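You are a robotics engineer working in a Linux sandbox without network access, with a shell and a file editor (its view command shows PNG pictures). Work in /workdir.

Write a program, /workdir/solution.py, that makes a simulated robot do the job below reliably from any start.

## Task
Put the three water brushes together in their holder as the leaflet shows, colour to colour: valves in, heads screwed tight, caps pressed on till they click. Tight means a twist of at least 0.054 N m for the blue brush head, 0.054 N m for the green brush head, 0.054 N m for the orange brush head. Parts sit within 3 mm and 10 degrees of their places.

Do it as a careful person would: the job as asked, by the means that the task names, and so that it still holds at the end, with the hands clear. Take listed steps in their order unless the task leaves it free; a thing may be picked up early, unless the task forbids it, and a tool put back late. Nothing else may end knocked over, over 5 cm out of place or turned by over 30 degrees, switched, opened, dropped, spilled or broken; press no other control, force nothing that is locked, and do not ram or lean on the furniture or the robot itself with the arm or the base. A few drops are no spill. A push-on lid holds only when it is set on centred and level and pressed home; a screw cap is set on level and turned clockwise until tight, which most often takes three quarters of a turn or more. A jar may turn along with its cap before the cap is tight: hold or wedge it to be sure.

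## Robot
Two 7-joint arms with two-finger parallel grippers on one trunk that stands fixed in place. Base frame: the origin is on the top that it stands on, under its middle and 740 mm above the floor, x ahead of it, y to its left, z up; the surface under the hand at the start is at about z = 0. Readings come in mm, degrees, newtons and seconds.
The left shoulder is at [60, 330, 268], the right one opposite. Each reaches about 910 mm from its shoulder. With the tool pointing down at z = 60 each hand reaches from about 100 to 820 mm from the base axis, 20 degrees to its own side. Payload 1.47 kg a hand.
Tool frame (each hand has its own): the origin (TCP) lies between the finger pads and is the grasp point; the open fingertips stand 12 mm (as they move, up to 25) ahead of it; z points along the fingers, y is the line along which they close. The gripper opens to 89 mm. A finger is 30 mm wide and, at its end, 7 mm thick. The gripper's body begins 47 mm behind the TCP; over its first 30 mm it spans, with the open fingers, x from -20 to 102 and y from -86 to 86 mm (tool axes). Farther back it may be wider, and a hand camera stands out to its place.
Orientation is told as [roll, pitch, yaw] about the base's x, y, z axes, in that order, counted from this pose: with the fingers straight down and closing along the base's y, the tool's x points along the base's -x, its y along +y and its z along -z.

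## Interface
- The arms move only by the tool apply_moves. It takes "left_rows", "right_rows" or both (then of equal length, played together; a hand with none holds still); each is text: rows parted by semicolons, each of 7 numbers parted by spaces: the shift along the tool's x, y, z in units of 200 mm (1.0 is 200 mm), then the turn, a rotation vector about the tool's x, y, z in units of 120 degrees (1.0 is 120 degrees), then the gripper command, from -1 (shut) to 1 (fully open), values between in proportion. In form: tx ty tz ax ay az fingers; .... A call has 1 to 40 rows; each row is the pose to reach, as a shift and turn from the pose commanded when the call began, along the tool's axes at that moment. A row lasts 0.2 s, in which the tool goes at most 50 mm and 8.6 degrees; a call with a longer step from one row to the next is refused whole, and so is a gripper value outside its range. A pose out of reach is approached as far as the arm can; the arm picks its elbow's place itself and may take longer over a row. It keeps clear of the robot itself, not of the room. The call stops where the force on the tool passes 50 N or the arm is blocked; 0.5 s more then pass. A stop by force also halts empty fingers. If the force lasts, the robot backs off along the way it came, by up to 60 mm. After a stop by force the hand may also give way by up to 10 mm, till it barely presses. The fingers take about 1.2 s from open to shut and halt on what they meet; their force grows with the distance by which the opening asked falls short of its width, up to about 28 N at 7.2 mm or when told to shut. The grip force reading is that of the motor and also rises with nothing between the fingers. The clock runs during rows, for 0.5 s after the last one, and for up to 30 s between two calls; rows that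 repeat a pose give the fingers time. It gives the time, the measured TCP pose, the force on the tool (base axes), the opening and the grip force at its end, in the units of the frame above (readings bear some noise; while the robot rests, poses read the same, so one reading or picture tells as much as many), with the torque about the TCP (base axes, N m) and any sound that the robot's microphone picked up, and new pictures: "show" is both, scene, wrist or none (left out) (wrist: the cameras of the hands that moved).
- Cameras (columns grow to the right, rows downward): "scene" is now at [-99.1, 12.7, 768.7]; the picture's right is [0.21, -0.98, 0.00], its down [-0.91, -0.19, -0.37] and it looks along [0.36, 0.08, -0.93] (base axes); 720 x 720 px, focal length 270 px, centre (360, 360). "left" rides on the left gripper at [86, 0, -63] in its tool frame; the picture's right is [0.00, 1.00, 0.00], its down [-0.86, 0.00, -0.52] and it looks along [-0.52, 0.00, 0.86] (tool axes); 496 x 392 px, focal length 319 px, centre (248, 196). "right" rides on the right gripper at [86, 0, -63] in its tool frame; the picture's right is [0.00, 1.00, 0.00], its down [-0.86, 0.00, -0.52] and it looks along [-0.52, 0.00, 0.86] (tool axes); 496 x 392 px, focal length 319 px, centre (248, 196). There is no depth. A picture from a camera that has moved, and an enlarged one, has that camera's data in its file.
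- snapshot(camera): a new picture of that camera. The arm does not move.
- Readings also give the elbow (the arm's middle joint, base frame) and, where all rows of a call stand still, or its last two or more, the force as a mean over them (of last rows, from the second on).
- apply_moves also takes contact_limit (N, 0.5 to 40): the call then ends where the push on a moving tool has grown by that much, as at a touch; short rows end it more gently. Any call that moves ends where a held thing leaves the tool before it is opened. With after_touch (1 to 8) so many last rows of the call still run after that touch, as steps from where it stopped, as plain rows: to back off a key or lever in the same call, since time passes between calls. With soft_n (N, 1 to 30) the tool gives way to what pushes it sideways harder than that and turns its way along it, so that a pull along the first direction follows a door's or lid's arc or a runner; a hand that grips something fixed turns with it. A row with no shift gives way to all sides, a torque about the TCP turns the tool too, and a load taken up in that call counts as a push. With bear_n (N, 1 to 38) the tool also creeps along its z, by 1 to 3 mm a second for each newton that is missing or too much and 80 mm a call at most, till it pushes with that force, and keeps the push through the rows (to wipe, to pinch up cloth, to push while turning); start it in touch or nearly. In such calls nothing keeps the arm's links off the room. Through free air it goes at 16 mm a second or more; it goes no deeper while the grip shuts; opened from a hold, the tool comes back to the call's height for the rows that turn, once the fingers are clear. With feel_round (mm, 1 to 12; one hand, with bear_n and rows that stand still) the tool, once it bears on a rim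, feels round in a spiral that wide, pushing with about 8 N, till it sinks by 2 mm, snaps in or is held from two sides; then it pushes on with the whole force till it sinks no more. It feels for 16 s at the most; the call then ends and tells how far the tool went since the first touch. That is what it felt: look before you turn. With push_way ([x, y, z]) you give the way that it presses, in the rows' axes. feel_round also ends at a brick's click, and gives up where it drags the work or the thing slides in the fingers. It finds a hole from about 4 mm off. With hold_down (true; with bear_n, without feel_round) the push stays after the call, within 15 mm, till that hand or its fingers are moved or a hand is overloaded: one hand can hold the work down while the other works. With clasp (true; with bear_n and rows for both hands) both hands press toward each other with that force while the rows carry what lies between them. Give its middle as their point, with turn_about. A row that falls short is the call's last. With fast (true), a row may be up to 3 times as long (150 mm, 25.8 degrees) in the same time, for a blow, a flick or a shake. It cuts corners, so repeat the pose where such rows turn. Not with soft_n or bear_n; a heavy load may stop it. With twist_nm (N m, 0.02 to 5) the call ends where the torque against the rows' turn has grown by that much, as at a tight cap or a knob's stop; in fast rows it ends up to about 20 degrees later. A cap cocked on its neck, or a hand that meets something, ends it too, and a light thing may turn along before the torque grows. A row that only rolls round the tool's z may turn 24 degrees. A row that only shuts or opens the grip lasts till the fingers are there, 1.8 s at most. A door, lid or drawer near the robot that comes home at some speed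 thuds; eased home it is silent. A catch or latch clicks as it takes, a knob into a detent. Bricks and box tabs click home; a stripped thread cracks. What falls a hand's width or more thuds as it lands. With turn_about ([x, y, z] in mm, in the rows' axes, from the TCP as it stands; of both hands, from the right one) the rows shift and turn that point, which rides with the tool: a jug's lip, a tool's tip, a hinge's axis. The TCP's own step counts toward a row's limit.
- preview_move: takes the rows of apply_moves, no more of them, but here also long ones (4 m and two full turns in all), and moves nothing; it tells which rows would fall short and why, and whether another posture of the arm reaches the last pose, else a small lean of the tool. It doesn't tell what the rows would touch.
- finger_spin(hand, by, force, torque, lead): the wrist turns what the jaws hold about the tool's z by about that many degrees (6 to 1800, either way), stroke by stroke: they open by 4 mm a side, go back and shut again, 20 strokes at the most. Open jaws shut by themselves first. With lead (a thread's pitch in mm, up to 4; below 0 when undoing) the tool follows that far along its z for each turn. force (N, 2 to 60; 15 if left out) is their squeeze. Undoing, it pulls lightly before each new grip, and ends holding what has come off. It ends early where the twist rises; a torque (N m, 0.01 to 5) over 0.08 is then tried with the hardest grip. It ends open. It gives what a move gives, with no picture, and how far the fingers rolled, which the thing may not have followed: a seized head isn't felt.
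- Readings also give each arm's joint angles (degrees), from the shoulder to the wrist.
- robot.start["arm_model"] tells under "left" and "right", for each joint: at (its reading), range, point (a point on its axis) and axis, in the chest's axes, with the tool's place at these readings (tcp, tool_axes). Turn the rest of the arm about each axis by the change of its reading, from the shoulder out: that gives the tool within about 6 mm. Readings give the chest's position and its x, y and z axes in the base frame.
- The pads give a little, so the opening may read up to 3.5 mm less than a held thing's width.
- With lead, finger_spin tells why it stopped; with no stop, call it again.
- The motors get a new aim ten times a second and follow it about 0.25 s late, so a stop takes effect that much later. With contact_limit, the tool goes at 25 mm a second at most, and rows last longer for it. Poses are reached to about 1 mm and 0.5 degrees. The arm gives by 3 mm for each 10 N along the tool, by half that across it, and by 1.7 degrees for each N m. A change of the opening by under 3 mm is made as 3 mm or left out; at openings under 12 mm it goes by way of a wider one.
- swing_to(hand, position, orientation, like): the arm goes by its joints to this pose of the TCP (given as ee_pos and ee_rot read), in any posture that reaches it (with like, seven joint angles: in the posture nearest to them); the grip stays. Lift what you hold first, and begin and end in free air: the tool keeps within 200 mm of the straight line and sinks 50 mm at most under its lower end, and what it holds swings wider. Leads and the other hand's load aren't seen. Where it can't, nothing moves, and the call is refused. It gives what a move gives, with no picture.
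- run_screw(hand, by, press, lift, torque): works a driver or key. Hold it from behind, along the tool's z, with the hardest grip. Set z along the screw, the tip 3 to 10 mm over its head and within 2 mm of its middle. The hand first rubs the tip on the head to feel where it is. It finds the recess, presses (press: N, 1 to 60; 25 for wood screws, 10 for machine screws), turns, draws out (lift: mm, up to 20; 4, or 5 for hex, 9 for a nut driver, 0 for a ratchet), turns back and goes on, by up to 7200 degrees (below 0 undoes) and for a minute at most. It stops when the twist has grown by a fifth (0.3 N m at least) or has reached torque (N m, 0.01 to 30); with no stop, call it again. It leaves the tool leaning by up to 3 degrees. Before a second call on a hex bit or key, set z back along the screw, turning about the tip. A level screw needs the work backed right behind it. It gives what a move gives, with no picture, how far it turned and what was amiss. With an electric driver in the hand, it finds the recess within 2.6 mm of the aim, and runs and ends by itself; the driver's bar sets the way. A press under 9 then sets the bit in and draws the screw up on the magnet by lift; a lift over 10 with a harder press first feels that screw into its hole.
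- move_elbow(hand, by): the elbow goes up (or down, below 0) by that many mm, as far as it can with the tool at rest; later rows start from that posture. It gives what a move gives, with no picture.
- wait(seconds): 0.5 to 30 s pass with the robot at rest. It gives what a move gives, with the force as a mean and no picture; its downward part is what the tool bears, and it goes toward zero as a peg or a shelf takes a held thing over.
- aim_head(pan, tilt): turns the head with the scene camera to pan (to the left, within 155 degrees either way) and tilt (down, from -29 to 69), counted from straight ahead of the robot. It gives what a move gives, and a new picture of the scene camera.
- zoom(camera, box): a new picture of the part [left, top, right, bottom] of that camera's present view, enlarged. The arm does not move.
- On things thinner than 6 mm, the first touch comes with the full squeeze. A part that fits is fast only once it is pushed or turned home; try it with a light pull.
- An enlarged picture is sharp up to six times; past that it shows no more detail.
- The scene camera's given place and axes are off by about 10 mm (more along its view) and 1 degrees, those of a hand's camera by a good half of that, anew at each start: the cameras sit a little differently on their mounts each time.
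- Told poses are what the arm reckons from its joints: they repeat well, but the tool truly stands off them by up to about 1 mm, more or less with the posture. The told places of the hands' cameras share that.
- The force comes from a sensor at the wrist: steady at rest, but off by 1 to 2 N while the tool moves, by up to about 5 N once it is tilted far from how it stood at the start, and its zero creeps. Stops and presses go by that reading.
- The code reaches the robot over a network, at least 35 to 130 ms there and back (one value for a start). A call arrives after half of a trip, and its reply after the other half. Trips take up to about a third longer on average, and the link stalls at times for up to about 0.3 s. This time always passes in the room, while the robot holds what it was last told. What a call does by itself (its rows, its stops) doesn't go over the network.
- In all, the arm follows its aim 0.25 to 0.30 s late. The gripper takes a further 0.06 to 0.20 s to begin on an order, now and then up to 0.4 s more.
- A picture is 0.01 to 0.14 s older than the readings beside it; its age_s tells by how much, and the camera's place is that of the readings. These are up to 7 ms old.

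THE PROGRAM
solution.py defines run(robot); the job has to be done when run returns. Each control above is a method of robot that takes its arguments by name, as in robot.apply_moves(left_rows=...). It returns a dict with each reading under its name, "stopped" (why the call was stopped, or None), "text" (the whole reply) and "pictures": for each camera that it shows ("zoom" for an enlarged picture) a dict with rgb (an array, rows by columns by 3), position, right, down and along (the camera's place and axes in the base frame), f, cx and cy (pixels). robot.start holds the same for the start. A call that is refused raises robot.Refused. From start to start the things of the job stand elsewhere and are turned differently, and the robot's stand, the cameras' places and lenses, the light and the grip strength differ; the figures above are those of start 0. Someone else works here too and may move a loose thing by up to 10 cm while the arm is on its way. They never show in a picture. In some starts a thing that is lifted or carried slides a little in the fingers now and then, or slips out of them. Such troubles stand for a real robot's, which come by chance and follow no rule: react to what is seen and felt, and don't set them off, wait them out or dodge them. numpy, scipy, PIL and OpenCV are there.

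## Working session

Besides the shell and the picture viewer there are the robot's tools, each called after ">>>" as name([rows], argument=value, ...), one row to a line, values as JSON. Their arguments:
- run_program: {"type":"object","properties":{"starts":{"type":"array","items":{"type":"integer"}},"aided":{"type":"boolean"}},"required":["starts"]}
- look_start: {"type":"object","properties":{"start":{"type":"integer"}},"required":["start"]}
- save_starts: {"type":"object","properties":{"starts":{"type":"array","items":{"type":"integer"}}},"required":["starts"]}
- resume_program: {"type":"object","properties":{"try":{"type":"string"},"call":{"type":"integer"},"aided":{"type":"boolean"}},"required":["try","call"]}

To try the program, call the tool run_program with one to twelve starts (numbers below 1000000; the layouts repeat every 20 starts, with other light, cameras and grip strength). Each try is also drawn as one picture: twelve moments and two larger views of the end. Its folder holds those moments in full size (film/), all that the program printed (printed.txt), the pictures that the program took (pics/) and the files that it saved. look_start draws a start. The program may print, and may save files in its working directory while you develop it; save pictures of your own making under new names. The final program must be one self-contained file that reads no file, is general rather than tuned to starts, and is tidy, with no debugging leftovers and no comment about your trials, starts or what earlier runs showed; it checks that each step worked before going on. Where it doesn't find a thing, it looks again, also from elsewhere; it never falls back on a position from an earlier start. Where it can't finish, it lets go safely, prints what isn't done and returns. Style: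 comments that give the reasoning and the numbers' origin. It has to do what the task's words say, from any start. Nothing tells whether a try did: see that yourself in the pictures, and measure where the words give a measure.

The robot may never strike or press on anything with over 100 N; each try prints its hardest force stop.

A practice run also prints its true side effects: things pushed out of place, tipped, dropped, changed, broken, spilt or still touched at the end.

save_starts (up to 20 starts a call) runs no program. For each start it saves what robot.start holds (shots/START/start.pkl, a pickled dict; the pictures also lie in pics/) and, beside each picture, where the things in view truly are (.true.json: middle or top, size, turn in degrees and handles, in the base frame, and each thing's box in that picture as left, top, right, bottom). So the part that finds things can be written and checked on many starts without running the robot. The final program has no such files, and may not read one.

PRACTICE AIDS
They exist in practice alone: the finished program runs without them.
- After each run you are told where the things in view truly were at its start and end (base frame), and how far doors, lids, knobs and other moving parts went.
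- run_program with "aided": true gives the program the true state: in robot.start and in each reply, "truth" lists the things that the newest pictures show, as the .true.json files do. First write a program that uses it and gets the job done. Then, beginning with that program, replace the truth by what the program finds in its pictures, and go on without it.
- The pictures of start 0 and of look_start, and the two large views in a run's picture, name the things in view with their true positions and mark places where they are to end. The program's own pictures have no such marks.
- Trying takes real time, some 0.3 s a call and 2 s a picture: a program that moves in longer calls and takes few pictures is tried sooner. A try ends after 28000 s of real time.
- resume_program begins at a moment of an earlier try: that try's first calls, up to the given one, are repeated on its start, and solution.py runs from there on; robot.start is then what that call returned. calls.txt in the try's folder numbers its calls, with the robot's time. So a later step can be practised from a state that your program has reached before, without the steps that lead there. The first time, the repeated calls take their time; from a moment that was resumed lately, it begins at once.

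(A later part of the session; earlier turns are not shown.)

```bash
    # From above a valve's outline fits as well upside down, but upright it accounts for the dot too.
    return max(fits, key=lambda found: found[1] + (0.1 * found[0][2, 2] if part.shape.mark else 0))


def best_pose(''')
open('/workdir/src/g_see.py','w').write(s)
E
cat > src/k_job.py <<'E'

# ---------------------------------------------------------------------------------------------------
# The job
# ---------------------------------------------------------------------------------------------------

KINDS = ("barrel", "valve", "head", "cap")  # the leaflet's steps
FINE = (4, 2.5, 1.5, 0.8, 0.5)  # reaches of a fit in close pictures
THREAD_PITCH, THREAD_RISE = 1.5, 4.4  # a head stands this much higher before its three turns
TIGHT = 0.12  # N m: twice what is asked, since the wrist reads to 0.01 only; a head bears 0.3
# For each kind: how far above its seat a part is surely in, and the step in which the mouth is searched for.
ENTRY = {"barrel": (20, 1.5), "valve": (5, 0.8), "head": (THREAD_RISE + 4, 1.0), "cap": (6, 1.2)}
# The camera judges depth (x) worse than sideways (y), so the search goes mainly along its line of sight.
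SEARCH = ((0, 0), (1, 0), (-1, 0), (2, 0), (-2, 0), (0, 1), (0, -1), (3, 0), (-3, 0))


class Job:
    def __init__(self, robot):
        self.world, readings = World(), dict(robot.start)
        self.hands = [Hand(robot, name, readings, self.world) for name in ("left", "right")]
        self.hands[0].other, self.hands[1].other = self.hands[::-1]
        self.world.pedestals = [hand.arm.shoulder for hand in self.hands]
        for hand in self.hands:  # the walls are no nearer than where the arms are
            self.world.walls = np.maximum(self.world.walls, (hand.body()[:, :2] + hand.body()[:, 3:]).max(0) + 15)
        self.world.parts = [Part(kind, colour) for kind in KINDS for colour in COLOURS]
        self.scout = Scout(self.world, self.hands)
        self.finished, self.clicked = [], []

    # Taking and putting down

    def pick(self, part, grasp):
        """Look at the part once more from close by, grip it and lift it."""
        hand, world, shape = grasp.hand, self.world, part.shape
        hand.go_to(grasp.posture, grasp.opening)
        pictures = hand.look_both_ways(carry(part.pose, shape.bounds(9)))
        hidden = functools.partial(world.hidden, brush=part.colour)
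        fits = [fit_part(part, part.pose, pictures, hidden, (2, 2, 3), FINE, slack=0.1)]
        if part.kind == "cap":  # its ends are much alike, and here they are seen best
            reverse = part.pose @ shift(z=shape.length) @ turn(x=180)
            fits.append(fit_part(part, reverse, pictures, hidden, (2, 2, 3), FINE, slack=0.1))
        place, support = likeliest(part, fits)
        note(f"look {part}", support=[f[1] for f in fits], moved=(inverse(part.pose) @ place)[:3, 3], turned=rotation_vector(inverse(part.pose) @ place))
        if support < SEEN:
            part.pose = None
            raise Setback(f"the {part} is not where it was")
        tool = place @ grasp.tool
        if np.linalg.norm(tool[:3, 3] - (part.pose @ grasp.tool)[:3, 3]) > 5:
            part.pose = bedded(shape, place, world)
            raise Setback(f"the {part} lies otherwise than was planned for")
        hand.way_out = shift(*STAND_OFF * grasp.way) @ tool
        hand.line(shift(*(shape.radius + 20) * grasp.way) @ tool, step=15, rest=1)
        hand.line(shift(*6 * grasp.way) @ tool, step=3, contact_limit=5)
        if not hand.readings["stopped"]:
            hand.line(tool, step=1.5, rest=1, contact_limit=5)
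        if np.linalg.norm(hand.tool[:3, 3] - tool[:3, 3]) > 2.5:
            hand.back_out()
            self.scout.inspect(part, doubt=6)
            raise Setback(f"the fingers met something on their way to the {part}")
        hand.grip(0)
        if not -3.5 < hand.opening - 2 * shape.radius < 2.5:
            hand.grip(grasp.opening)
            hand.back_out()
            self.scout.inspect(part, doubt=6)
            raise Setback(f"the fingers did not shut on the {part} as they should")
        # The pads have brought the part's axis into the plane between them.
        in_hand = inverse(hand.tool) @ place
        axis = in_hand[:3, 2] * (1, 0, 1)
        toward_hand = np.cross((0, 1, 0), axis) * np.sign(np.cross((0, 1, 0), axis) @ self.hand_side(part, grasp))
        hand.held, hand.in_hand, part.pose = part, frame(in_hand[:3, 3] * (1, 0, 1), axis, toward_hand), None
        hand.back_out()

    @staticmethod
    def hand_side(part, grasp):
        """In the tool frame, the x axis of the part's frame in which the hold was drawn up."""
        return min((inverse(hold.tool) for hold in holds(part.kind)),
                   key=lambda one: np.abs(one[:3, 2:] - inverse(grasp.tool)[:3, 2:]).sum())[:3, 0]

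    def look_in_hand(self, hand, picture):
        """Find how the held part sits now: it may have slid or turned between the pads."""
        part, shape = hand.held, hand.held.shape
        start, pivot = hand.tool @ hand.in_hand, np.clip(inverse(hand.in_hand)[2, 3] - 15, *shape.grip)
        outline = outline_of(shape.pieces)

        def hidden(points, _):
            return self.world.hidden(points, picture, part.colour)

        # One picture tells little of the depth (x), so that is trusted from the pick unless the part has moved.
        place, support = fit(outline, start, [picture], (0.15, 0.3, 1, 0.5, 2, 0.5), FINE, hidden, pivot, 0.02)
        change = inverse(start) @ place
        note(f"in hand {part}", support=support, moved=change[:3, 3], turned=rotation_vector(change))
        if support < 0.7 or np.linalg.norm(change[:3, 3]) > 1.2 or tilt_of(change) > 3:
            starts = [varied(start, (0, 0, slide, 0, lean, 0), pivot) for slide in (0, -7, 7) for lean in (0, -15, 15)]
            place, support = max([(place, support)] + [
                fit(outline, one, [picture], (3, 0.3, 5, 0.5, 12, 0.5), (7, 5) + FINE, hidden, pivot, 0.02)
                for one in starts], key=lambda found: found[1])
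            change = inverse(start) @ place
            note(f"in hand again {part}", support=support, moved=change[:3, 3], turned=rotation_vector(change))
        if support < 0.4:
            raise Setback(f"the {part} is not seen well in the fingers")
        hand.in_hand = inverse(hand.tool) @ place

    def release(self, hand, place):
        part, hand.held = hand.held, None
        part.pose = place
        hand.grip(2 * part.shape.radius + 10)

    def put_aside(self, hand):
        """Put the held part down on free table."""
        part = hand.held
        place, posture = plan_putting_aside(hand, part, self.hands)
        hand.go_to(posture)
        with contextlib.suppress(Setback):
            self.look_in_hand(hand, hand.picture(carry(hand.tool @ hand.in_hand, part.shape.bounds(10))))
        if hand.held is None:
            raise Setback(f"the {part} has slipped out of the fingers")
        tool = place @ inverse(hand.in_hand)
        hand.way_out = shift(z=STAND_OFF) @ tool
        hand.line(shift(z=14) @ tool, step=15)
        hand.line(shift(z=-3) @ tool, step=1.2, contact_limit=4)
        self.release(hand, place)
        hand.back_out()
        self.scout.inspect(part, doubt=8)

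    def drag(self, part):
        """Draw a part away from what it lies against."""
        hand, posture, tool, stroke, after = plan_drag(part, self.hands)
        note(f"drag {part}", stroke=stroke)
        hand.go_to(posture, 0)
        pictures = hand.look_both_ways(carry(part.pose, part.shape.bounds(9)))
        place, support = fit_part(part, part.pose, pictures, self.world.hidden, (2, 2, 3), FINE, slack=0.1)
        if support < SEEN:
            part.pose = None
            raise Setback(f"the {part} is not where it was")
        tool = shift(*carry(place, [part.shape.length / 2 * UP])[0] - part.middle) @ tool
        hand.way_out = shift(z=STAND_OFF) @ tool
        hand.line(shift(z=10) @ tool, step=15)
        hand.line(shift(z=-5) @ tool, step=1.2, contact_limit=4)
        if hand.readings["stopped"] and hand.tool[2, 3] < tool[2, 3] + 4:
            hand.line(shift(z=-1.5) @ hand.tool)  # the arm gives 3 mm for 10 N, so this bears with 5 N
            hand.line(shift(*stroke) @ hand.tool, step=2, contact_limit=10)
            part.pose, hand.way_out = after, shift(z=STAND_OFF) @ hand.tool
        hand.back_out()
        self.scout.inspect(part, doubt=8)

    def free_up(self, part):
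        """Move a part that cannot be gripped in a way fit for setting it in: one drag, or one carry."""
        grasp = plan_grasp(part, self.hands)
        if grasp is None:
            self.drag(part)
            return False
        self.pick(part, grasp)
        self.put_aside(grasp.hand)
        return True

    def awkward_parts(self):
        """Go through the job in thought, to find the parts that will be out of reach when their turn comes."""
        awkward = []
        with contextlib.ExitStack() as thought:
            for part in self.world.parts:
                if part.pose is not None and plan_grasp(part, self.hands, self.world.seat(part)) is None:
                    awkward.append(part)
                thought.enter_context(imagined(part, self.world.seat(part)))
        return awkward

    # Setting in

    def stack(self, colour):
        """The seated parts of a brush as one body in its barrel's frame; at first, the holder's patches."""
        parts = [part for part in self.world.parts if part.seated and part.colour == colour]
        if not parts:
            socket = (COLOURS.index(colour) - 1) * SOCKET_PITCH
            return [(name, corners + (0, -socket, SOCKET_DEPTH)) for name, corners in PATCHES]
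        return [(name, corners + part.shape.seat * UP) for part in parts for name, corners in part.shape.pieces]

    def look_at_stack(self, part, base, pictures, play):
        """The pose of the socket's floor under the brush that a part belongs to, which may be play mm off."""
        hidden = functools.partial(self.world.hidden, brush=part.colour)
        lean = 0.1 if part.kind == "barrel" else play / 2  # the socket lets a barrel lean and turn a little
        place, support = fit(outline_of(self.stack(part.colour)), base, pictures, (play, play, play, lean, lean, 6 * lean),
                             FINE, hidden, part.shape.seat + part.shape.sinks, 0.08)
        mouth = (part.shape.seat + part.shape.sinks) * UP
        note(f"stack {part}", support=support, moved=carry(place, [mouth])[0] - carry(base, [mouth])[0], turned=rotation_vector(inverse(base) @ place))
        if support < 0.4:
            raise Setback(f"the place for the {part} is not seen well")
        return place

    def set_in(self, hand):
        """Bring the held part over its seat, line it up by sight, lower it till it is in, and let go."""
        part, world, shape = hand.held, self.world, hand.held.shape
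        spin, posture, _ = plan_setting(hand, part, inverse(hand.in_hand), world.seat(part))
        if posture is None:
            raise Setback(f"the {part} cannot be set in as it is held")
        hand.go_to(posture)
        base = world.seat(part) @ shift(z=-shape.seat)
        mouth = (shape.seat + shape.sinks) * UP
        view = box_corners((28, 30, 0) if part.kind == "barrel" else (14, 14, 18)) + mouth - (part.kind != "barrel") * 12 * UP
        pictures = hand.look_both_ways(carry(base, view))
        base = self.look_at_stack(part, base, pictures, 2)
        self.look_in_hand(hand, hand.picture(carry(hand.tool @ hand.in_hand, shape.bounds(10))))
        sure, step = ENTRY[part.kind]

        def tool_at(height, offset=(0, 0)):
            seat = pose(world.holder[:3, :3], carry(base, [mouth])[0] - shape.sinks * UP)
            return seat @ spin @ shift(*offset, height) @ inverse(hand.in_hand)

        for offset in step * np.array(SEARCH):
            hand.way_out = tool_at(shape.sinks + 35)
            hand.settle(tool_at(shape.sinks + 7, offset))
            picture = hand.picture(np.vstack([carry(base, view), carry(hand.tool @ hand.in_hand, shape.bounds(4, 0, 25))]))
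            self.look_in_hand(hand, picture)
            base = self.look_at_stack(part, base, [picture], 0.3)
            hand.settle(tool_at(shape.sinks + 2.5, offset))
            hand.line(tool_at(-0.5, offset), step=1.3, contact_limit=4.5)
            height = hand.tool[2, 3] - tool_at(0)[2, 3]
            note(f"peck {part}", offset=offset, height=height, heard=hand.readings.get("heard"))
            if height < sure:
                break
        else:
            raise Setback(f"the {part} does not go in")
        if "snap" in str(hand.readings.get("heard")):
            self.clicked.append(part)
        hand.way_out = hand.tool @ shift(z=-STAND_OFF)
        self.release(hand, world.seat(part))
        hand.back_out()
        self.check_seated(hand, part, base, sure)

    def height_over_seat(self, part, base, pictures):
        """Fit a part on its brush's axis: how far above its seat it is, its pose, and the support."""
        hidden = functools.partial(self.world.hidden, brush=part.colour)
        seat = base @ shift(z=part.shape.seat)
        place, support = max((fit_part(part, seat @ shift(z=z), pictures, hidden, (0.8, 4, 2), FINE, slack=0.1)
                              for z in np.arange(0, part.shape.sinks + 3, 6)), key=lambda found: found[1])
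        return (inverse(seat) @ place)[2, 3], place, support

    def check_seated(self, hand, part, base, within):
        pictures = hand.look_both_ways(carry(base @ shift(z=part.shape.seat), part.shape.bounds(12)))
        height, place, support = self.height_over_seat(part, base, pictures)
        note(f"seated {part}", height=height, support=support, off=(inverse(base) @ place)[:2, 3], tilt=tilt_of(place))
        part.pose = place if support > 0.4 else None
        if part.pose is None or height > within:
            raise Setback(f"the {part} has not stayed in its place")
        part.seated = True

    # Making fast

    def from_above(self, place, tip_height, opening):
        """Bring a hand over a seated part, fingers down: the hand, and its pose with the tips at that height."""
        options, load = [], gripper_balls(opening)
        for hand, yaw in itertools.product(self.hands, range(0, 360, 45)):
            tool = frame(carry(place, [(tip_height + fingertip(opening)) * UP])[0], -UP, heading(yaw))
            posture, cost = hand.postures([shift(z=STAND_OFF) @ tool, tool], load)
            if posture is not None:
                cost += crowding(self.world.clearance(carry_balls(tool, load[load[:, 3] > 6])), 25)
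                cost += 0.3 * posture[6] ** 2 + 0.1 * np.abs(posture - hand.q).sum()  # the wrist needs room to roll
                options.append((cost + 2 * (not hand.other.parked), hand, posture, tool))
        if not options:
            raise Setback("no hand can get above the holder")
        _, hand, posture, tool = min(options, key=lambda option: option[0])
        hand.go_to(posture, opening)
        return hand, tool

    def screw_tight(self, head):
        """Spin the head down its thread, then try it with a twist of its own."""
        hand, tool = self.from_above(head.pose, 7, 34)
        pictures = hand.look_both_ways(carry(head.pose, head.shape.bounds(9)))
        hidden = functools.partial(self.world.hidden, brush=head.colour)
        place, support = fit_part(head, head.pose, pictures, hidden, (2, 2, 1), FINE, slack=0.1)
        note(f"top look {head}", support=support, moved=place[:3, 3] - head.pose[:3, 3])
        if support < 0.4:
            raise Setback(f"the {head} is not seen on its barrel")
        tool = shift(*place[:3, 3] - head.pose[:3, 3]) @ tool
        hand.way_out = shift(z=STAND_OFF) @ tool
        hand.line(tool, step=6, rest=1, contact_limit=6)
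        try:
            if hand.readings["stopped"]:
                raise Setback(f"the fingers met something on their way to the {head}")
            for _ in range(4):
                hand.call("finger_spin", may_stop=True, hand=hand.name, by=1440, lead=THREAD_PITCH, torque=TIGHT)
                note("spun", rolled=hand.readings.get("fingers rolled"), z=hand.tool[2, 3] - tool[2, 3])
                if self.is_tight(hand, head):
                    break
            else:
                raise Setback(f"the {head} does not get tight")
        finally:
            hand.grip(34)
            hand.back_out()

    @staticmethod
    def is_tight(hand, head):
        """Clockwise is a positive roll. The barrel first turns by its play in the socket, about 11 degrees."""
        if hand.q[6] * hand.arm.axes_sign > np.radians(100):
            hand.line(hand.tool @ turn(z=-70))
        hand.grip(0)
        if abs(hand.opening - 2 * head.shape.radius) > 3.5:
            raise Setback(f"the {head} is not between the fingers")
        before = hand.read("torque")[2]
        hand.line(hand.tool @ turn(z=45), degrees=2, twist_nm=TIGHT)
        twist = abs(hand.read("torque")[2] - before)
        note("twist", twist=twist, stopped=hand.readings["stopped"])
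        tight = bool(hand.readings["stopped"])
        hand.grip(34)
        return tight

    def press_home(self, cap):
        """Push on the cap with the shut fingertips, a step at a time, till it clicks."""
        hand, tool = self.from_above(cap.pose, cap.shape.length, 0)
        hand.way_out = shift(z=STAND_OFF) @ tool
        hand.line(shift(z=7) @ tool, step=15, rest=2)
        idle, push = hand.read("contact_force")[2], 0.0
        try:
            hand.line(shift(z=-5) @ tool, step=1, contact_limit=4)
            if not hand.readings["stopped"]:
                raise Setback(f"the {cap} is not felt on its brush")
            heard = str(hand.readings.get("heard"))
            # Push fits take up to 35 N, and the robot stops by itself at 50 N.
            for _ in range(14):
                if "snap" in heard or push > 39:
                    break
                hand.line(hand.tool @ shift(z=1.2), rest=2)
                push, heard = hand.read("contact_force")[2] - idle, heard + str(hand.readings.get("heard"))
            note("press", push=push, heard=heard)
        finally:
            hand.back_out()
        if "snap" not in heard and cap not in self.clicked:
            raise Setback(f"the {cap} has not clicked")

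    # The whole

    def recover(self):
        """After a setback: get the fingers out, and put down what they still hold."""
        for hand in self.hands:
            hand.back_out()
            if hand.held is not None:
                self.put_aside(hand)

    def persist(self, part, step, tries):
        """Repeat a step, which tells when it has reached its end; gives whether it has."""
        setbacks = 0
        for _ in range(tries + 8):
            try:
                self.recover()
                if step(part):
                    return True
            except Setback as setback:
                print(f"Setback: {setback}")
                part.failures += 1
                setbacks += 1
                if setbacks == tries:
                    break
        return False

    def make_room(self, part):
        if part.pose is None:
            self.scout.survey([part])
        return self.free_up(part)

    def mount(self, part):
        if not part.seated:
            if part.pose is None:
                self.scout.survey([part])
            grasp = plan_grasp(part, self.hands, self.world.seat(part))
            if grasp is None:
                self.free_up(part)
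                return False
            self.pick(part, grasp)
            self.set_in(grasp.hand)
        if part.kind == "head":
            self.screw_tight(part)
        if part.kind == "cap":
            self.press_home(part)
        part.pose = self.world.seat(part)
        return True

    def assemble(self):
        parts = self.world.parts
        self.persist(parts[0], lambda _: self.scout.survey(parts) or True, 2)
        if self.world.holder is None:
            return
        # While no brush stands in the holder there is more room to move such parts.
        for part in self.awkward_parts():
            self.persist(part, self.make_room, 3)
        for k, part in enumerate(parts):
            beneath = parts[k - len(COLOURS)] if k >= len(COLOURS) else None
            if (beneath is None or beneath in self.finished) and self.persist(part, self.mount, 6):
                self.finished.append(part)
                print(f"Done: {part}")

    def leave(self):
        with contextlib.suppress(Setback):
            self.recover()
        for hand in self.hands:
            with contextlib.suppress(Setback):
                hand.park()


def run(robot):
    job = Job(robot)
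    try:
        job.assemble()
    finally:
        job.leave()
    missing = [str(part) for part in job.world.parts if part not in job.finished]
    print("Not done: " + ", ".join(missing) if missing else "All three brushes are put together.")
E
python - <<'E'
s=open('/workdir/src/h_hand.py').read()
s=s.replace("def line(self, goal, step=40.0, rest=0, **options):","def line(self, goal, step=40.0, degrees=8.0, rest=0, **options):").replace("np.linalg.norm(spin) / 8)","np.linalg.norm(spin) / degrees)")
s=s.replace('''    def park(self):
        if np.abs(self.q - self.home).max() > 0.2:
''','''    @property
    def parked(self):
        return np.abs(self.q - self.home).max() < 0.25

    def park(self):
        if not self.parked:
''')
s=s.replace("        self.readings.update(reply)\n","        self.readings.update(heard=None, stopped=None)\n        self.readings.update(reply)\n")
open('/workdir/src/h_hand.py','w').write(s)
s=open('/workdir/src/c_arm.py').read()
s=s.replace("        self.shoulder = self.points[0]\n","        self.shoulder = self.points[0]\n        self.axes_sign = np.sign(self.axes[6] @ self.tool[:3, 2])  # the last joint's way for a roll about the tool's z\n")
open('/workdir/src/c_arm.py','w').write(s)
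s=open('/workdir/dev/harness.py').read()
s=s.replace("_job = run\n","""_job = run
def note(what,**kw):
    f=lambda v: np.round(v,2).tolist() if not isinstance(v,(str,type(None))) else v
    print('*',what,' '.join(f'{k}={f(v)}' for k,v in kw.items()))
""")
s=s.replace("if not l.startswith('  ')][-3:])[-400:])","if not l.startswith(('  ','*','Done'))][-8:])[-700:])")
open('/workdir/dev/harness.py','w').write(s)
E
echo "def note(*a,**k): pass" >> dev/data.py; ./build.sh dev; python -m pyflakes solution.py 2>/dev/null | head; wc -l solution.py; grep -n "heard" runs/011*/log.txt | head -3; python - <<'E'
exec(open('/workdir/dev/data.py').read())
st,wide,zoom,T=survey(0); print({k:v for k,v in zoom[0][1].items() if k!='rgb'})
E
```

```text
1852 solution.py
27:press20 t 432.4 [368.9, 196.9, 179.2] [0.6, -0.5, -59.9] F [-1.0, 0.8, 20.5] T [0.17, 0.12, 0.01] w 0.0 20.9 q [-13, -28, 35, 148, 19, 57, 128]  ['heard: snap']
{'position': array([378.9, 339.3, 408.1]), 'right': array([0.49, 0.87, 0.07]), 'down': array([ 0.86, -0.49,  0.13]), 'along': array([ 0.15, -0.  , -0.99]), 'f': 1237.8, 'cx': 471.2, 'cy': 725.8, 'age_s': 0.097}
```

```bash
cd /workdir; ls; wc -l src/* dev/*; cat build.sh
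```

```text
__pycache__
build.sh
dev
pics
runs
shots
solution.py
src
start0
    17 src/a_head.py
    65 src/b_geom.py
   126 src/c_arm.py
    75 src/d_world.py
    87 src/e_shapes.py
   252 src/f_picture.py
   188 src/g_see.py
   249 src/h_hand.py
   201 src/i_plan.py
   129 src/j_scout.py
   402 src/k_job.py
    76 dev/ba.py
    58 dev/data.py
    11 dev/e1.py
    24 dev/e2.py
    17 dev/e3.py
    25 dev/e4.py
    21 dev/e5.py
    10 dev/e6.py
     5 dev/e7.py
    27 dev/e8.py
    51 dev/fing.py
    60 dev/harness.py
    31 dev/kin.py
    85 dev/lib0.py
    13 dev/mont.py
    20 dev/ortho.py
    21 dev/s1.py
    12 dev/sheet.py
     9 dev/show.py
    15 dev/t1.py
    23 dev/t10.py
     9 dev/t10b.py
    39 dev/t11.py
    10 dev/t12.py
    16 dev/t13.py
    14 dev/t14.py
    25 dev/t15.py
    17 dev/t16.py
     7 dev/t17.py
     4 dev/t2.py
    32 dev/t3.py
    27 dev/t4.py
    19 dev/t5.py
    17 dev/t6.py
    12 dev/t7.py
    21 dev/t8.py
    11 dev/t9.py
  2685 total
#!/bin/bash
# build.sh final | dev [RUN CALL]
cd /workdir
if [ "$1" = final ]; then cat src/*.py > solution.py; else
 if [ -n "$2" ]; then R="('/workdir/runs/$2/calls.pkl',$3)"; else R=None; fi
 (cat src/*.py $EXTRA; echo "REPLAY=$R"; cat dev/harness.py) > solution.py; fi
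python -m py_compile solution.py
```

```bash
cd /workdir; cat src/a_head.py src/b_geom.py src/c_arm.py src/d_world.py src/e_shapes.py
```

```text
"""Put three water brushes together in their holder: barrels, valves, heads, caps.

The hand cameras map the table and find the parts. Each part is looked at again just before it is
gripped and once more in the fingers, is set in by feel, and is checked before the next one is begun.
Lengths are in mm and angles in degrees (joint angles in radians); a pose is a 4 x 4 matrix.
"""
import collections
import contextlib
import copy
import functools
import itertools

import cv2
import numpy as np
from scipy import ndimage
from scipy.spatial.transform import Rotation


# ---------------------------------------------------------------------------------------------------
# Geometry
# ---------------------------------------------------------------------------------------------------

UP = np.array([0.0, 0.0, 1.0])
TOOL_DOWN = np.diag([-1.0, 1.0, -1.0])  # the tool's axes at roll = pitch = yaw = 0


class Setback(Exception):
    """A step did not work, but may work if it is tried afresh."""


def unit(v):
    v = np.asarray(v, float)
    return v / np.linalg.norm(v, axis=-1, keepdims=True)


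def pose(axes=np.eye(3), origin=(0, 0, 0)):
    result = np.eye(4)
    result[:3, :3], result[:3, 3] = axes, origin
    return result


def shift(x=0.0, y=0.0, z=0.0):
    return pose(origin=(x, y, z))


def turn(x=0.0, y=0.0, z=0.0):
    """The pose that turns by this rotation vector."""
    return pose(Rotation.from_rotvec([x, y, z], degrees=True).as_matrix())


def frame(origin, z, x):
    """The pose with this z axis whose x axis comes nearest to x."""
    y = unit(np.cross(z, x))
    return pose(np.column_stack([np.cross(y, unit(z)), y, unit(z)]), origin)


def inverse(a):
    return np.linalg.inv(a)


def carry(a, points):
    """The points of frame a (or of a stack of frames), told in the frame that a is told in."""
    return np.asarray(points, float) @ np.swapaxes(a[..., :3, :3], -1, -2) + a[..., None, :3, 3]


def rotation_vector(a):
    return Rotation.from_matrix(a[:3, :3]).as_rotvec(degrees=True)


def heading(degrees):
    return np.array([np.cos(np.radians(degrees)), np.sin(np.radians(degrees)), 0.0])


def tilt_of(a):
    """How far the z axis of a pose leans from straight up."""
    return np.degrees(np.arccos(np.clip(a[2, 2], -1, 1)))


def corner_distance(excess):
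    """Signed distance from a box or a cylinder, given how far the points lie beyond each of its faces."""
    return np.linalg.norm(np.maximum(excess, 0), axis=-1) + np.minimum(excess.max(-1), 0)


# ---------------------------------------------------------------------------------------------------
# The robot's shape and kinematics
# ---------------------------------------------------------------------------------------------------

FULL_OPENING = 89.0
PAD_HALF_WIDTH, PAD_LENGTH, PAD_CORNER = 15.5, 40.0, 3.0  # measured in pictures of the fingers
CAMERA_MOUNT = frame((86, 0, -63), (-0.5171, 0, 0.8559), (0, 1, 0))  # in the tool frame, as specified


def fingertip(opening):
    """How far the fingertips stand ahead of the TCP: they swing on 55 mm links from 12 (open) to 25."""
    return np.sqrt(55 ** 2 - (opening / 2 - 8.95) ** 2) - 30.04


def gripper_balls(opening):
    """The gripper as rows of (x, y, z, radius) in the tool frame, measured in pictures of it.

    The fingers are drawn tightly, since they have to pass between things; the rest has 3 to 5 mm to spare.
    """
    y, tip = opening / 2, fingertip(opening)
    finger = [(x, y + 3.5, tip - 3.5, 3.5) for x in np.linspace(-12, 12, 7)]
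    finger += [(x, y + 3.5, tip - z, 3.5) for x in (-12, 12) for z in np.linspace(8, 36.5, 7)]
    finger += [(x, y + 8, tip - z, 5.5) for x in (-3.5, 3.5) for z in (14, 22, 30, 38)]
    finger += [(0, v, z, 11) for v, z in np.linspace((y + 8, tip - 46), (47 + 0.35 * opening, -49), 4)]
    body = [(0, v, z, 30) for v in (-28, 0, 28) for z in (-73, -100)]
    body += [(0, v, z, 42) for v in (-14, 14) for z in (-132, -165)]
    body += [(-42, 0, -95, 24), (-42, 0, -113, 24), (55, 0, -100, 24), (86, 0, -78, 23), (92, 0, -90, 23)]
    return np.vstack([finger, np.multiply(finger, (1, -1, 1, 1)), body])


def thinned(balls):
    """Every large ball and every fourth small one: enough where centimetres are kept free."""
    return balls[(balls[:, 3] > 6) | (np.arange(len(balls)) % 4 == 0)]


def carry_balls(a, balls):
    centres = carry(a, balls[:, :3])
    return np.concatenate([centres, np.broadcast_to(balls[:, 3:], centres.shape[:-1] + (1,))], -1)


def gap_between(a, b):
    """The least gap between two sets of balls, for each entry of a stack."""
    apart = np.linalg.norm(a[..., :, None, :3] - b[..., None, :, :3], axis=-1)
    return (apart - a[..., :, None, 3] - b[..., None, :, 3]).min((-1, -2))


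class Arm:
    """Kinematics of one arm from the robot's own model; every method works on a stack of postures."""

    def __init__(self, start, name):
        model = start["arm_model"][name]
        chest = pose(np.transpose(start["chest axes"]), start["chest position"])
        self.zero, self.limits = np.radians(model["at"]), np.radians(model["range"])
        self.points = carry(chest, model["point"])
        self.axes = unit(np.array(model["axis"]) @ chest[:3, :3].T)
        self.tool = chest @ frame(model["tcp"], model["tool_axes"][2], model["tool_axes"][0])
        self.shoulder = self.points[0]
        self.axes_sign = np.sign(self.axes[6] @ self.tool[:3, 2])  # the last joint's way for a roll about the tool's z

    def forward(self, q):
        """The tool's pose, and a point on each joint's axis with that axis."""
        rot, move = np.tile(np.eye(3), (len(q), 1, 1)), np.zeros((len(q), 3))
        points, axes = [], []
        for point, axis, angle in zip(self.points, self.axes, (q - self.zero).T[:, :, None, None]):
            points.append(rot @ point + move)
            axes.append(rot @ axis)
            k = np.cross(np.eye(3), axis)
            rot = rot @ (np.eye(3) + np.sin(angle) * k + (1 - np.cos(angle)) * (k @ k))
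            move = points[-1] - rot @ point
        chain = np.tile(np.eye(4), (len(q), 1, 1))
        chain[:, :3, :3], chain[:, :3, 3] = rot, move
        return chain @ self.tool, np.stack(points, 1), np.stack(axes, 1)

    def solve(self, goal, q, rounds=40):
        """Damped least squares from the postures q to a pose: the postures, and which of them reach it."""
        lever = 200.0  # a radian of turn counts like this many mm
        for _ in range(rounds):
            tool, points, axes = self.forward(q)
            twist = np.cross(tool[:, :3, :3], goal[..., :3, :3], axis=-2).sum(-1) / 2
            error = np.hstack([(goal[..., :3, 3] - tool[:, :3, 3]) / lever, twist])
            jac = np.concatenate([np.cross(axes, tool[:, None, :3, 3] - points) / lever, axes], 2)
            normal = jac.transpose(0, 2, 1) @ jac + 1e-3 * np.eye(6)
            step = (jac @ np.linalg.solve(normal, error[..., None]))[..., 0]
            step /= np.maximum(1, np.abs(step).max(1, keepdims=True) / 0.4)
            q = np.clip(q + step, *self.limits.T)
        miss = np.abs(tool - goal)[:, :3] * (lever, lever, lever, 1)
        return q, miss.max((1, 2)) < 1.0

    def seeds(self, goal):
        """Elbow-up postures that face the goal, with the elbow swung out and the wrist rolled by steps."""
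        way = goal[:3, 3] - 200 * goal[:3, 2] - self.shoulder
        facing = np.degrees(np.arctan2(way[1], way[0])) * self.axes[0, 2]
        return np.radians([(facing - swing, -20, swing, 115, 0, 75, roll)
                           for swing in (-70, -35, 0, 35, 70) for roll in (-130, 0, 130)])

    def strain(self, q):
        """How awkward postures are; infinite within 8 degrees of a limit, where the arm leaves its path."""
        room = np.degrees(np.minimum(q - self.limits[:, 0], self.limits[:, 1] - q))
        cost = (np.maximum(0, 1 - room / 30) ** 2).sum(1) * 4
        cost += np.maximum(0, 1 - np.abs(q[:, 5]) / 0.6) ** 2 * 3  # the wrist is singular when straight
        cost += np.maximum(0, 1 - q[:, 3] / 0.8) ** 2 * 6  # and so is the elbow
        cost += 0.3 * q[:, 2] ** 2 + 0.15 * q[:, 4] ** 2
        return np.where(room.min(1) < 8, np.inf, cost)

    def balls(self, q):
        """The tool's pose and the links as balls: the pedestal and upper arm, and the forearm and wrist.

        The joint housings stand out sideways; they are drawn on both sides, which leaves some to spare.
        """
        tool, points, axes = self.forward(q)
        shoulder, bend, elbow, wrist = points[:, 1], points[:, 2], points[:, 3], points[:, 5]
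        forearm = wrist + 190 * unit(axes[:, 4] * ((elbow - wrist) * axes[:, 4]).sum(1, keepdims=True))
        knuckle = tool[:, :3, 3] - 247 * tool[:, :3, 2]
        upper = [(shoulder * (1, 1, 0) + z * UP, 66) for z in (0, 60, 120, 180)]
        upper += [(shoulder + (bend - shoulder) * t + side * (1 - t) * axes[:, 1], 60)
                  for t in (0, 0.25, 0.5, 0.75) for side in (-40, 40)] + [(bend, 58)]
        lower = [(elbow + (forearm - elbow) * t + side * (1 - t) * axes[:, 3], 54)
                 for t in (0, 0.35, 0.7) for side in (-50, 50)]
        lower += [(forearm + (wrist - forearm) * t + side * t * axes[:, 5], 47)
                  for t in (0, 0.33, 0.67, 1) for side in (-35, 35)]
        lower += [(knuckle + z * tool[:, :3, 2], 44) for z in (-5, 40)]
        upper, lower = (np.stack([np.column_stack([c, np.full(len(q), r)]) for c, r in links], 1)
                        for links in (upper, lower))
        return tool, upper, lower


# ---------------------------------------------------------------------------------------------------
# What is in the way
# ---------------------------------------------------------------------------------------------------

MAP_CORNER, MAP_CELL, MAP_SHAPE = np.array([-20.0, -400.0]), 2.0, (380, 520)


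class World:
    """The obstacles, as signed distances."""

    def __init__(self):
        # Till the table is mapped the hands stay at the height at which they start, above all on it.
        self.floor, self.walls = 270.0, np.array([600.0, 470.0])
        self.bare, self.clutter = None, None  # maps: where the table is bare, and the distance from clutter
        # Boxes are (pose, half sizes). The head's mast stands between the arms: foot, foot plate and pole.
        self.boxes = {"foot": (shift(), (48, 48, 75)), "plate": (shift(-15, 0, 88), (85, 30, 22)),
                      "pole": (shift(-45), (75, 38, 900))}
        self.pedestals, self.parts, self.holder = [], [], None

    def box_distance(self, points):
        return np.min([corner_distance(np.abs((points - place[:3, 3]) @ place[:3, :3]) - half)
                       for place, half in self.boxes.values()], 0)

    def part_distance(self, points, without=None):
        return np.min([np.full(points.shape[:-1], np.inf)] + [
            part.distance(points) for part in self.parts if part is not without and part.pose is not None], 0)

    def ground(self, places):
        """The height of what a thing would lie on at these places: the table, the board or the holder."""
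        heights = np.zeros(places.shape[:-1])
        for place, half in (self.boxes[name] for name in ("board", "holder") if name in self.boxes):
            heights[(np.abs((places - place[:2, 3]) @ place[:2, :2]) < half[:2]).all(-1)] = 2 * half[2]
        return heights

    def fixed_distance(self, points):
        gaps = [(self.walls - points[..., :2]).min(-1), self.box_distance(points)]
        gaps += [np.maximum(np.linalg.norm(points[..., :2] - p[:2], axis=-1) - 64, points[..., 2] - 20)
                 for p in self.pedestals]  # the flanges on which the arms stand
        if self.clutter is not None:
            # What is not known more exactly is taken to be as bad as the leaflet's easel on top of the
            # palette: 40 mm straight up from its outline, then rising at 68 degrees to 280 mm.
            cells = np.moveaxis((points[..., :2] - MAP_CORNER) / MAP_CELL, -1, 0)
            side = ndimage.map_coordinates(self.clutter, cells, order=1, mode="nearest") - 3
            height = points[..., 2]
            gaps.append(np.max([side, 0.927 * side + 0.375 * (height - 40), height - 280], 0))
        return np.min(gaps, 0)

    def distance(self, points, without=None, floor=True):
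        gaps = np.minimum(self.fixed_distance(points), self.part_distance(points, without))
        return np.minimum(gaps, points[..., 2] - self.floor) if floor else gaps

    def clearance(self, balls, without=None):
        return (self.distance(balls[..., :3], without) - balls[..., 3]).min(-1)

    def blocked(self, points, eye, brush=None):
        """Which points a tall box or a standing brush (other than the one of this colour) hides from an eye."""
        boxes = [box for name, box in self.boxes.items() if name in ("foot", "plate", "pole", "holder", "board")]
        boxes += [(part.pose @ shift(z=part.shape.length / 2), (10, 10, part.shape.length / 2))
                  for part in self.parts if part.seated and part.colour != brush]
        ends = points + 3 * unit(eye - points)  # a point on a box's own face is not hidden by it
        blocked = np.zeros(len(points), bool)
        for place, half in boxes:
            first, way = (eye - place[:3, 3]) @ place[:3, :3], (ends - eye) @ place[:3, :3] + 1e-9
            crossings = np.stack([(-np.array(half) - first) / way, (half - first) / way])
            blocked |= np.maximum(crossings.min(0).max(-1), 0) < np.minimum(crossings.max(0).min(-1), 1)
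        return blocked

    def hidden(self, points, picture, brush=None):
        columns, rows = np.clip(picture.project(points), 0, picture.size - 1).round().astype(int).T
        return (picture.robot_mask[rows, columns] > 0) | self.blocked(points, picture.camera[:3, 3], brush)

    def seat(self, part):
        """Where a part belongs, with the x axis of the holder."""
        return self.holder @ shift(0, (COLOURS.index(part.colour) - 1) * SOCKET_PITCH, part.shape.seat - SOCKET_DEPTH)

# ---------------------------------------------------------------------------------------------------
# The things of the job (sizes measured in enlarged pictures)
# ---------------------------------------------------------------------------------------------------

COLOURS = ("orange", "green", "blue")  # the sockets in the order of the holder's y axis
HOLDER_HALF, SOCKET_PITCH, SOCKET_DEPTH = np.array([25.5, 87.5, 19.75]), 58.0, 32.0
BOARD_HALF, PEG_PITCH, PEG_TOP = np.array([75.0, 80.0, 7.0]), 52.0, 23.0


def ring(radius, z, square=False):
    """Points round a circle, or round a square of this half width whose corners are rounded to 2 mm."""
    angles = (np.arange(32) + 0.5) * np.pi / 16
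    ways = np.column_stack([np.cos(angles), np.sin(angles)])
    return np.column_stack([np.sign(ways) * (radius - 2) + 2 * ways if square else radius * ways, np.full(32, z)])


def box_corners(half):
    return np.array(list(itertools.product((-1, 1), repeat=3))) * half


class Shape:
    """A part, with z along its axis from the end that goes in first, as convex pieces of one colour.

    A piece is a list of (z, radius). A mark is a flat disc on top: (colour, z, radius).
    """

    def __init__(self, colour, profiles, grip, seat, sinks, stands, square=False, mark=None, bristles=0.0, droop=0.0):
        self.colour, self.square = colour, square
        self.pieces = [(colour, np.vstack([ring(r, z, square and k == 0) for z, r in profile]))
                       for k, profile in enumerate(profiles)]
        self.mark = mark and (mark[0], ring(mark[2], mark[1]))
        self.grip = grip  # the stretch of the axis over which the part has its full, even width
        self.seat, self.sinks = seat, sinks  # how high it sits over the socket's floor, and how deep it goes in
        self.stands = stands  # the ways up in which it can stand
        self.droop = droop  # how far the axis dips when the part lies on the table
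        self.profile = np.vstack(profiles).astype(float)
        self.length, self.radius = self.profile.max(0) + (bristles, 0)
        self.rest_height = self.radius - self.length / 2 * np.sin(np.radians(droop))  # of its middle, lying
        self.balls = np.array([(0, 0, z, self.radius_at(z)) for z in np.linspace(4, self.length - 4, 9)])

    def bounds(self, margin, low=0.0, high=np.inf):
        """The corners of a box round a stretch of the part."""
        high = min(high, self.length)
        return box_corners(np.add((self.radius, self.radius, (high - low) / 2), margin)) + (low + high) / 2 * UP

    def radius_at(self, z):
        return np.interp(z, *self.profile.T)


def shape_of(kind, colour):
    if kind == "barrel":
        return Shape("pale " + colour, [[(0, 5.6), (2, 7.5), (83, 7.5), (84.6, 6.5)], [(84.6, 6), (96.5, 5.9)]],
                     grip=(2, 83), seat=0, sinks=SOCKET_DEPTH, stands=(1,), square=True)
    if kind == "valve":
        return Shape("black", [[(0, 2.5), (0.6, 3), (9.8, 3)], [(9.8, 5.95), (17, 5.95), (18, 5)]],
                     grip=(10, 17), seat=86.7, sinks=9.8, stands=(1, -1), mark=("white", 18, 3))
    if kind == "head":
        return Shape("deep " + colour, [[(0, 10), (17.3, 9.85)], [(17.3, 8.05), (27.6, 8.05), (38.8, 3.3)]],
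                     grip=(0, 17), seat=84.6, sinks=20, stands=(1,), bristles=16.2, droop=8)
    return Shape("pale " + colour, [[(0, 10.2), (12, 10.25), (42, 9.8), (45, 8.1)]], grip=(0, 42), seat=102.4, sinks=37.5, stands=(1, -1))


class Part:
    def __init__(self, kind, colour):
        self.kind, self.colour, self.shape = kind, colour, shape_of(kind, colour)
        self.pose = None  # None while it is not known where it is
        self.seated = False
        self.failures = 0

    def __str__(self):
        return f"valve of the {self.colour} brush" if self.kind == "valve" else f"{self.colour} {self.kind}"

    @property
    def middle(self):
        return carry(self.pose, [(0, 0, self.shape.length / 2)])[0]

    @property
    def yaw(self):
        return np.degrees(np.arctan2(self.pose[1, 2], self.pose[0, 2]))

    def distance(self, points):
        local = (points - self.pose[:3, 3]) @ self.pose[:3, :3]
        z, half = local[..., 2], self.shape.length / 2
        out = np.abs(local[..., :2]).max(-1) if self.shape.square else np.linalg.norm(local[..., :2], axis=-1)
        return corner_distance(np.stack([out - self.shape.radius_at(z), np.abs(z - half) - half], -1))
```

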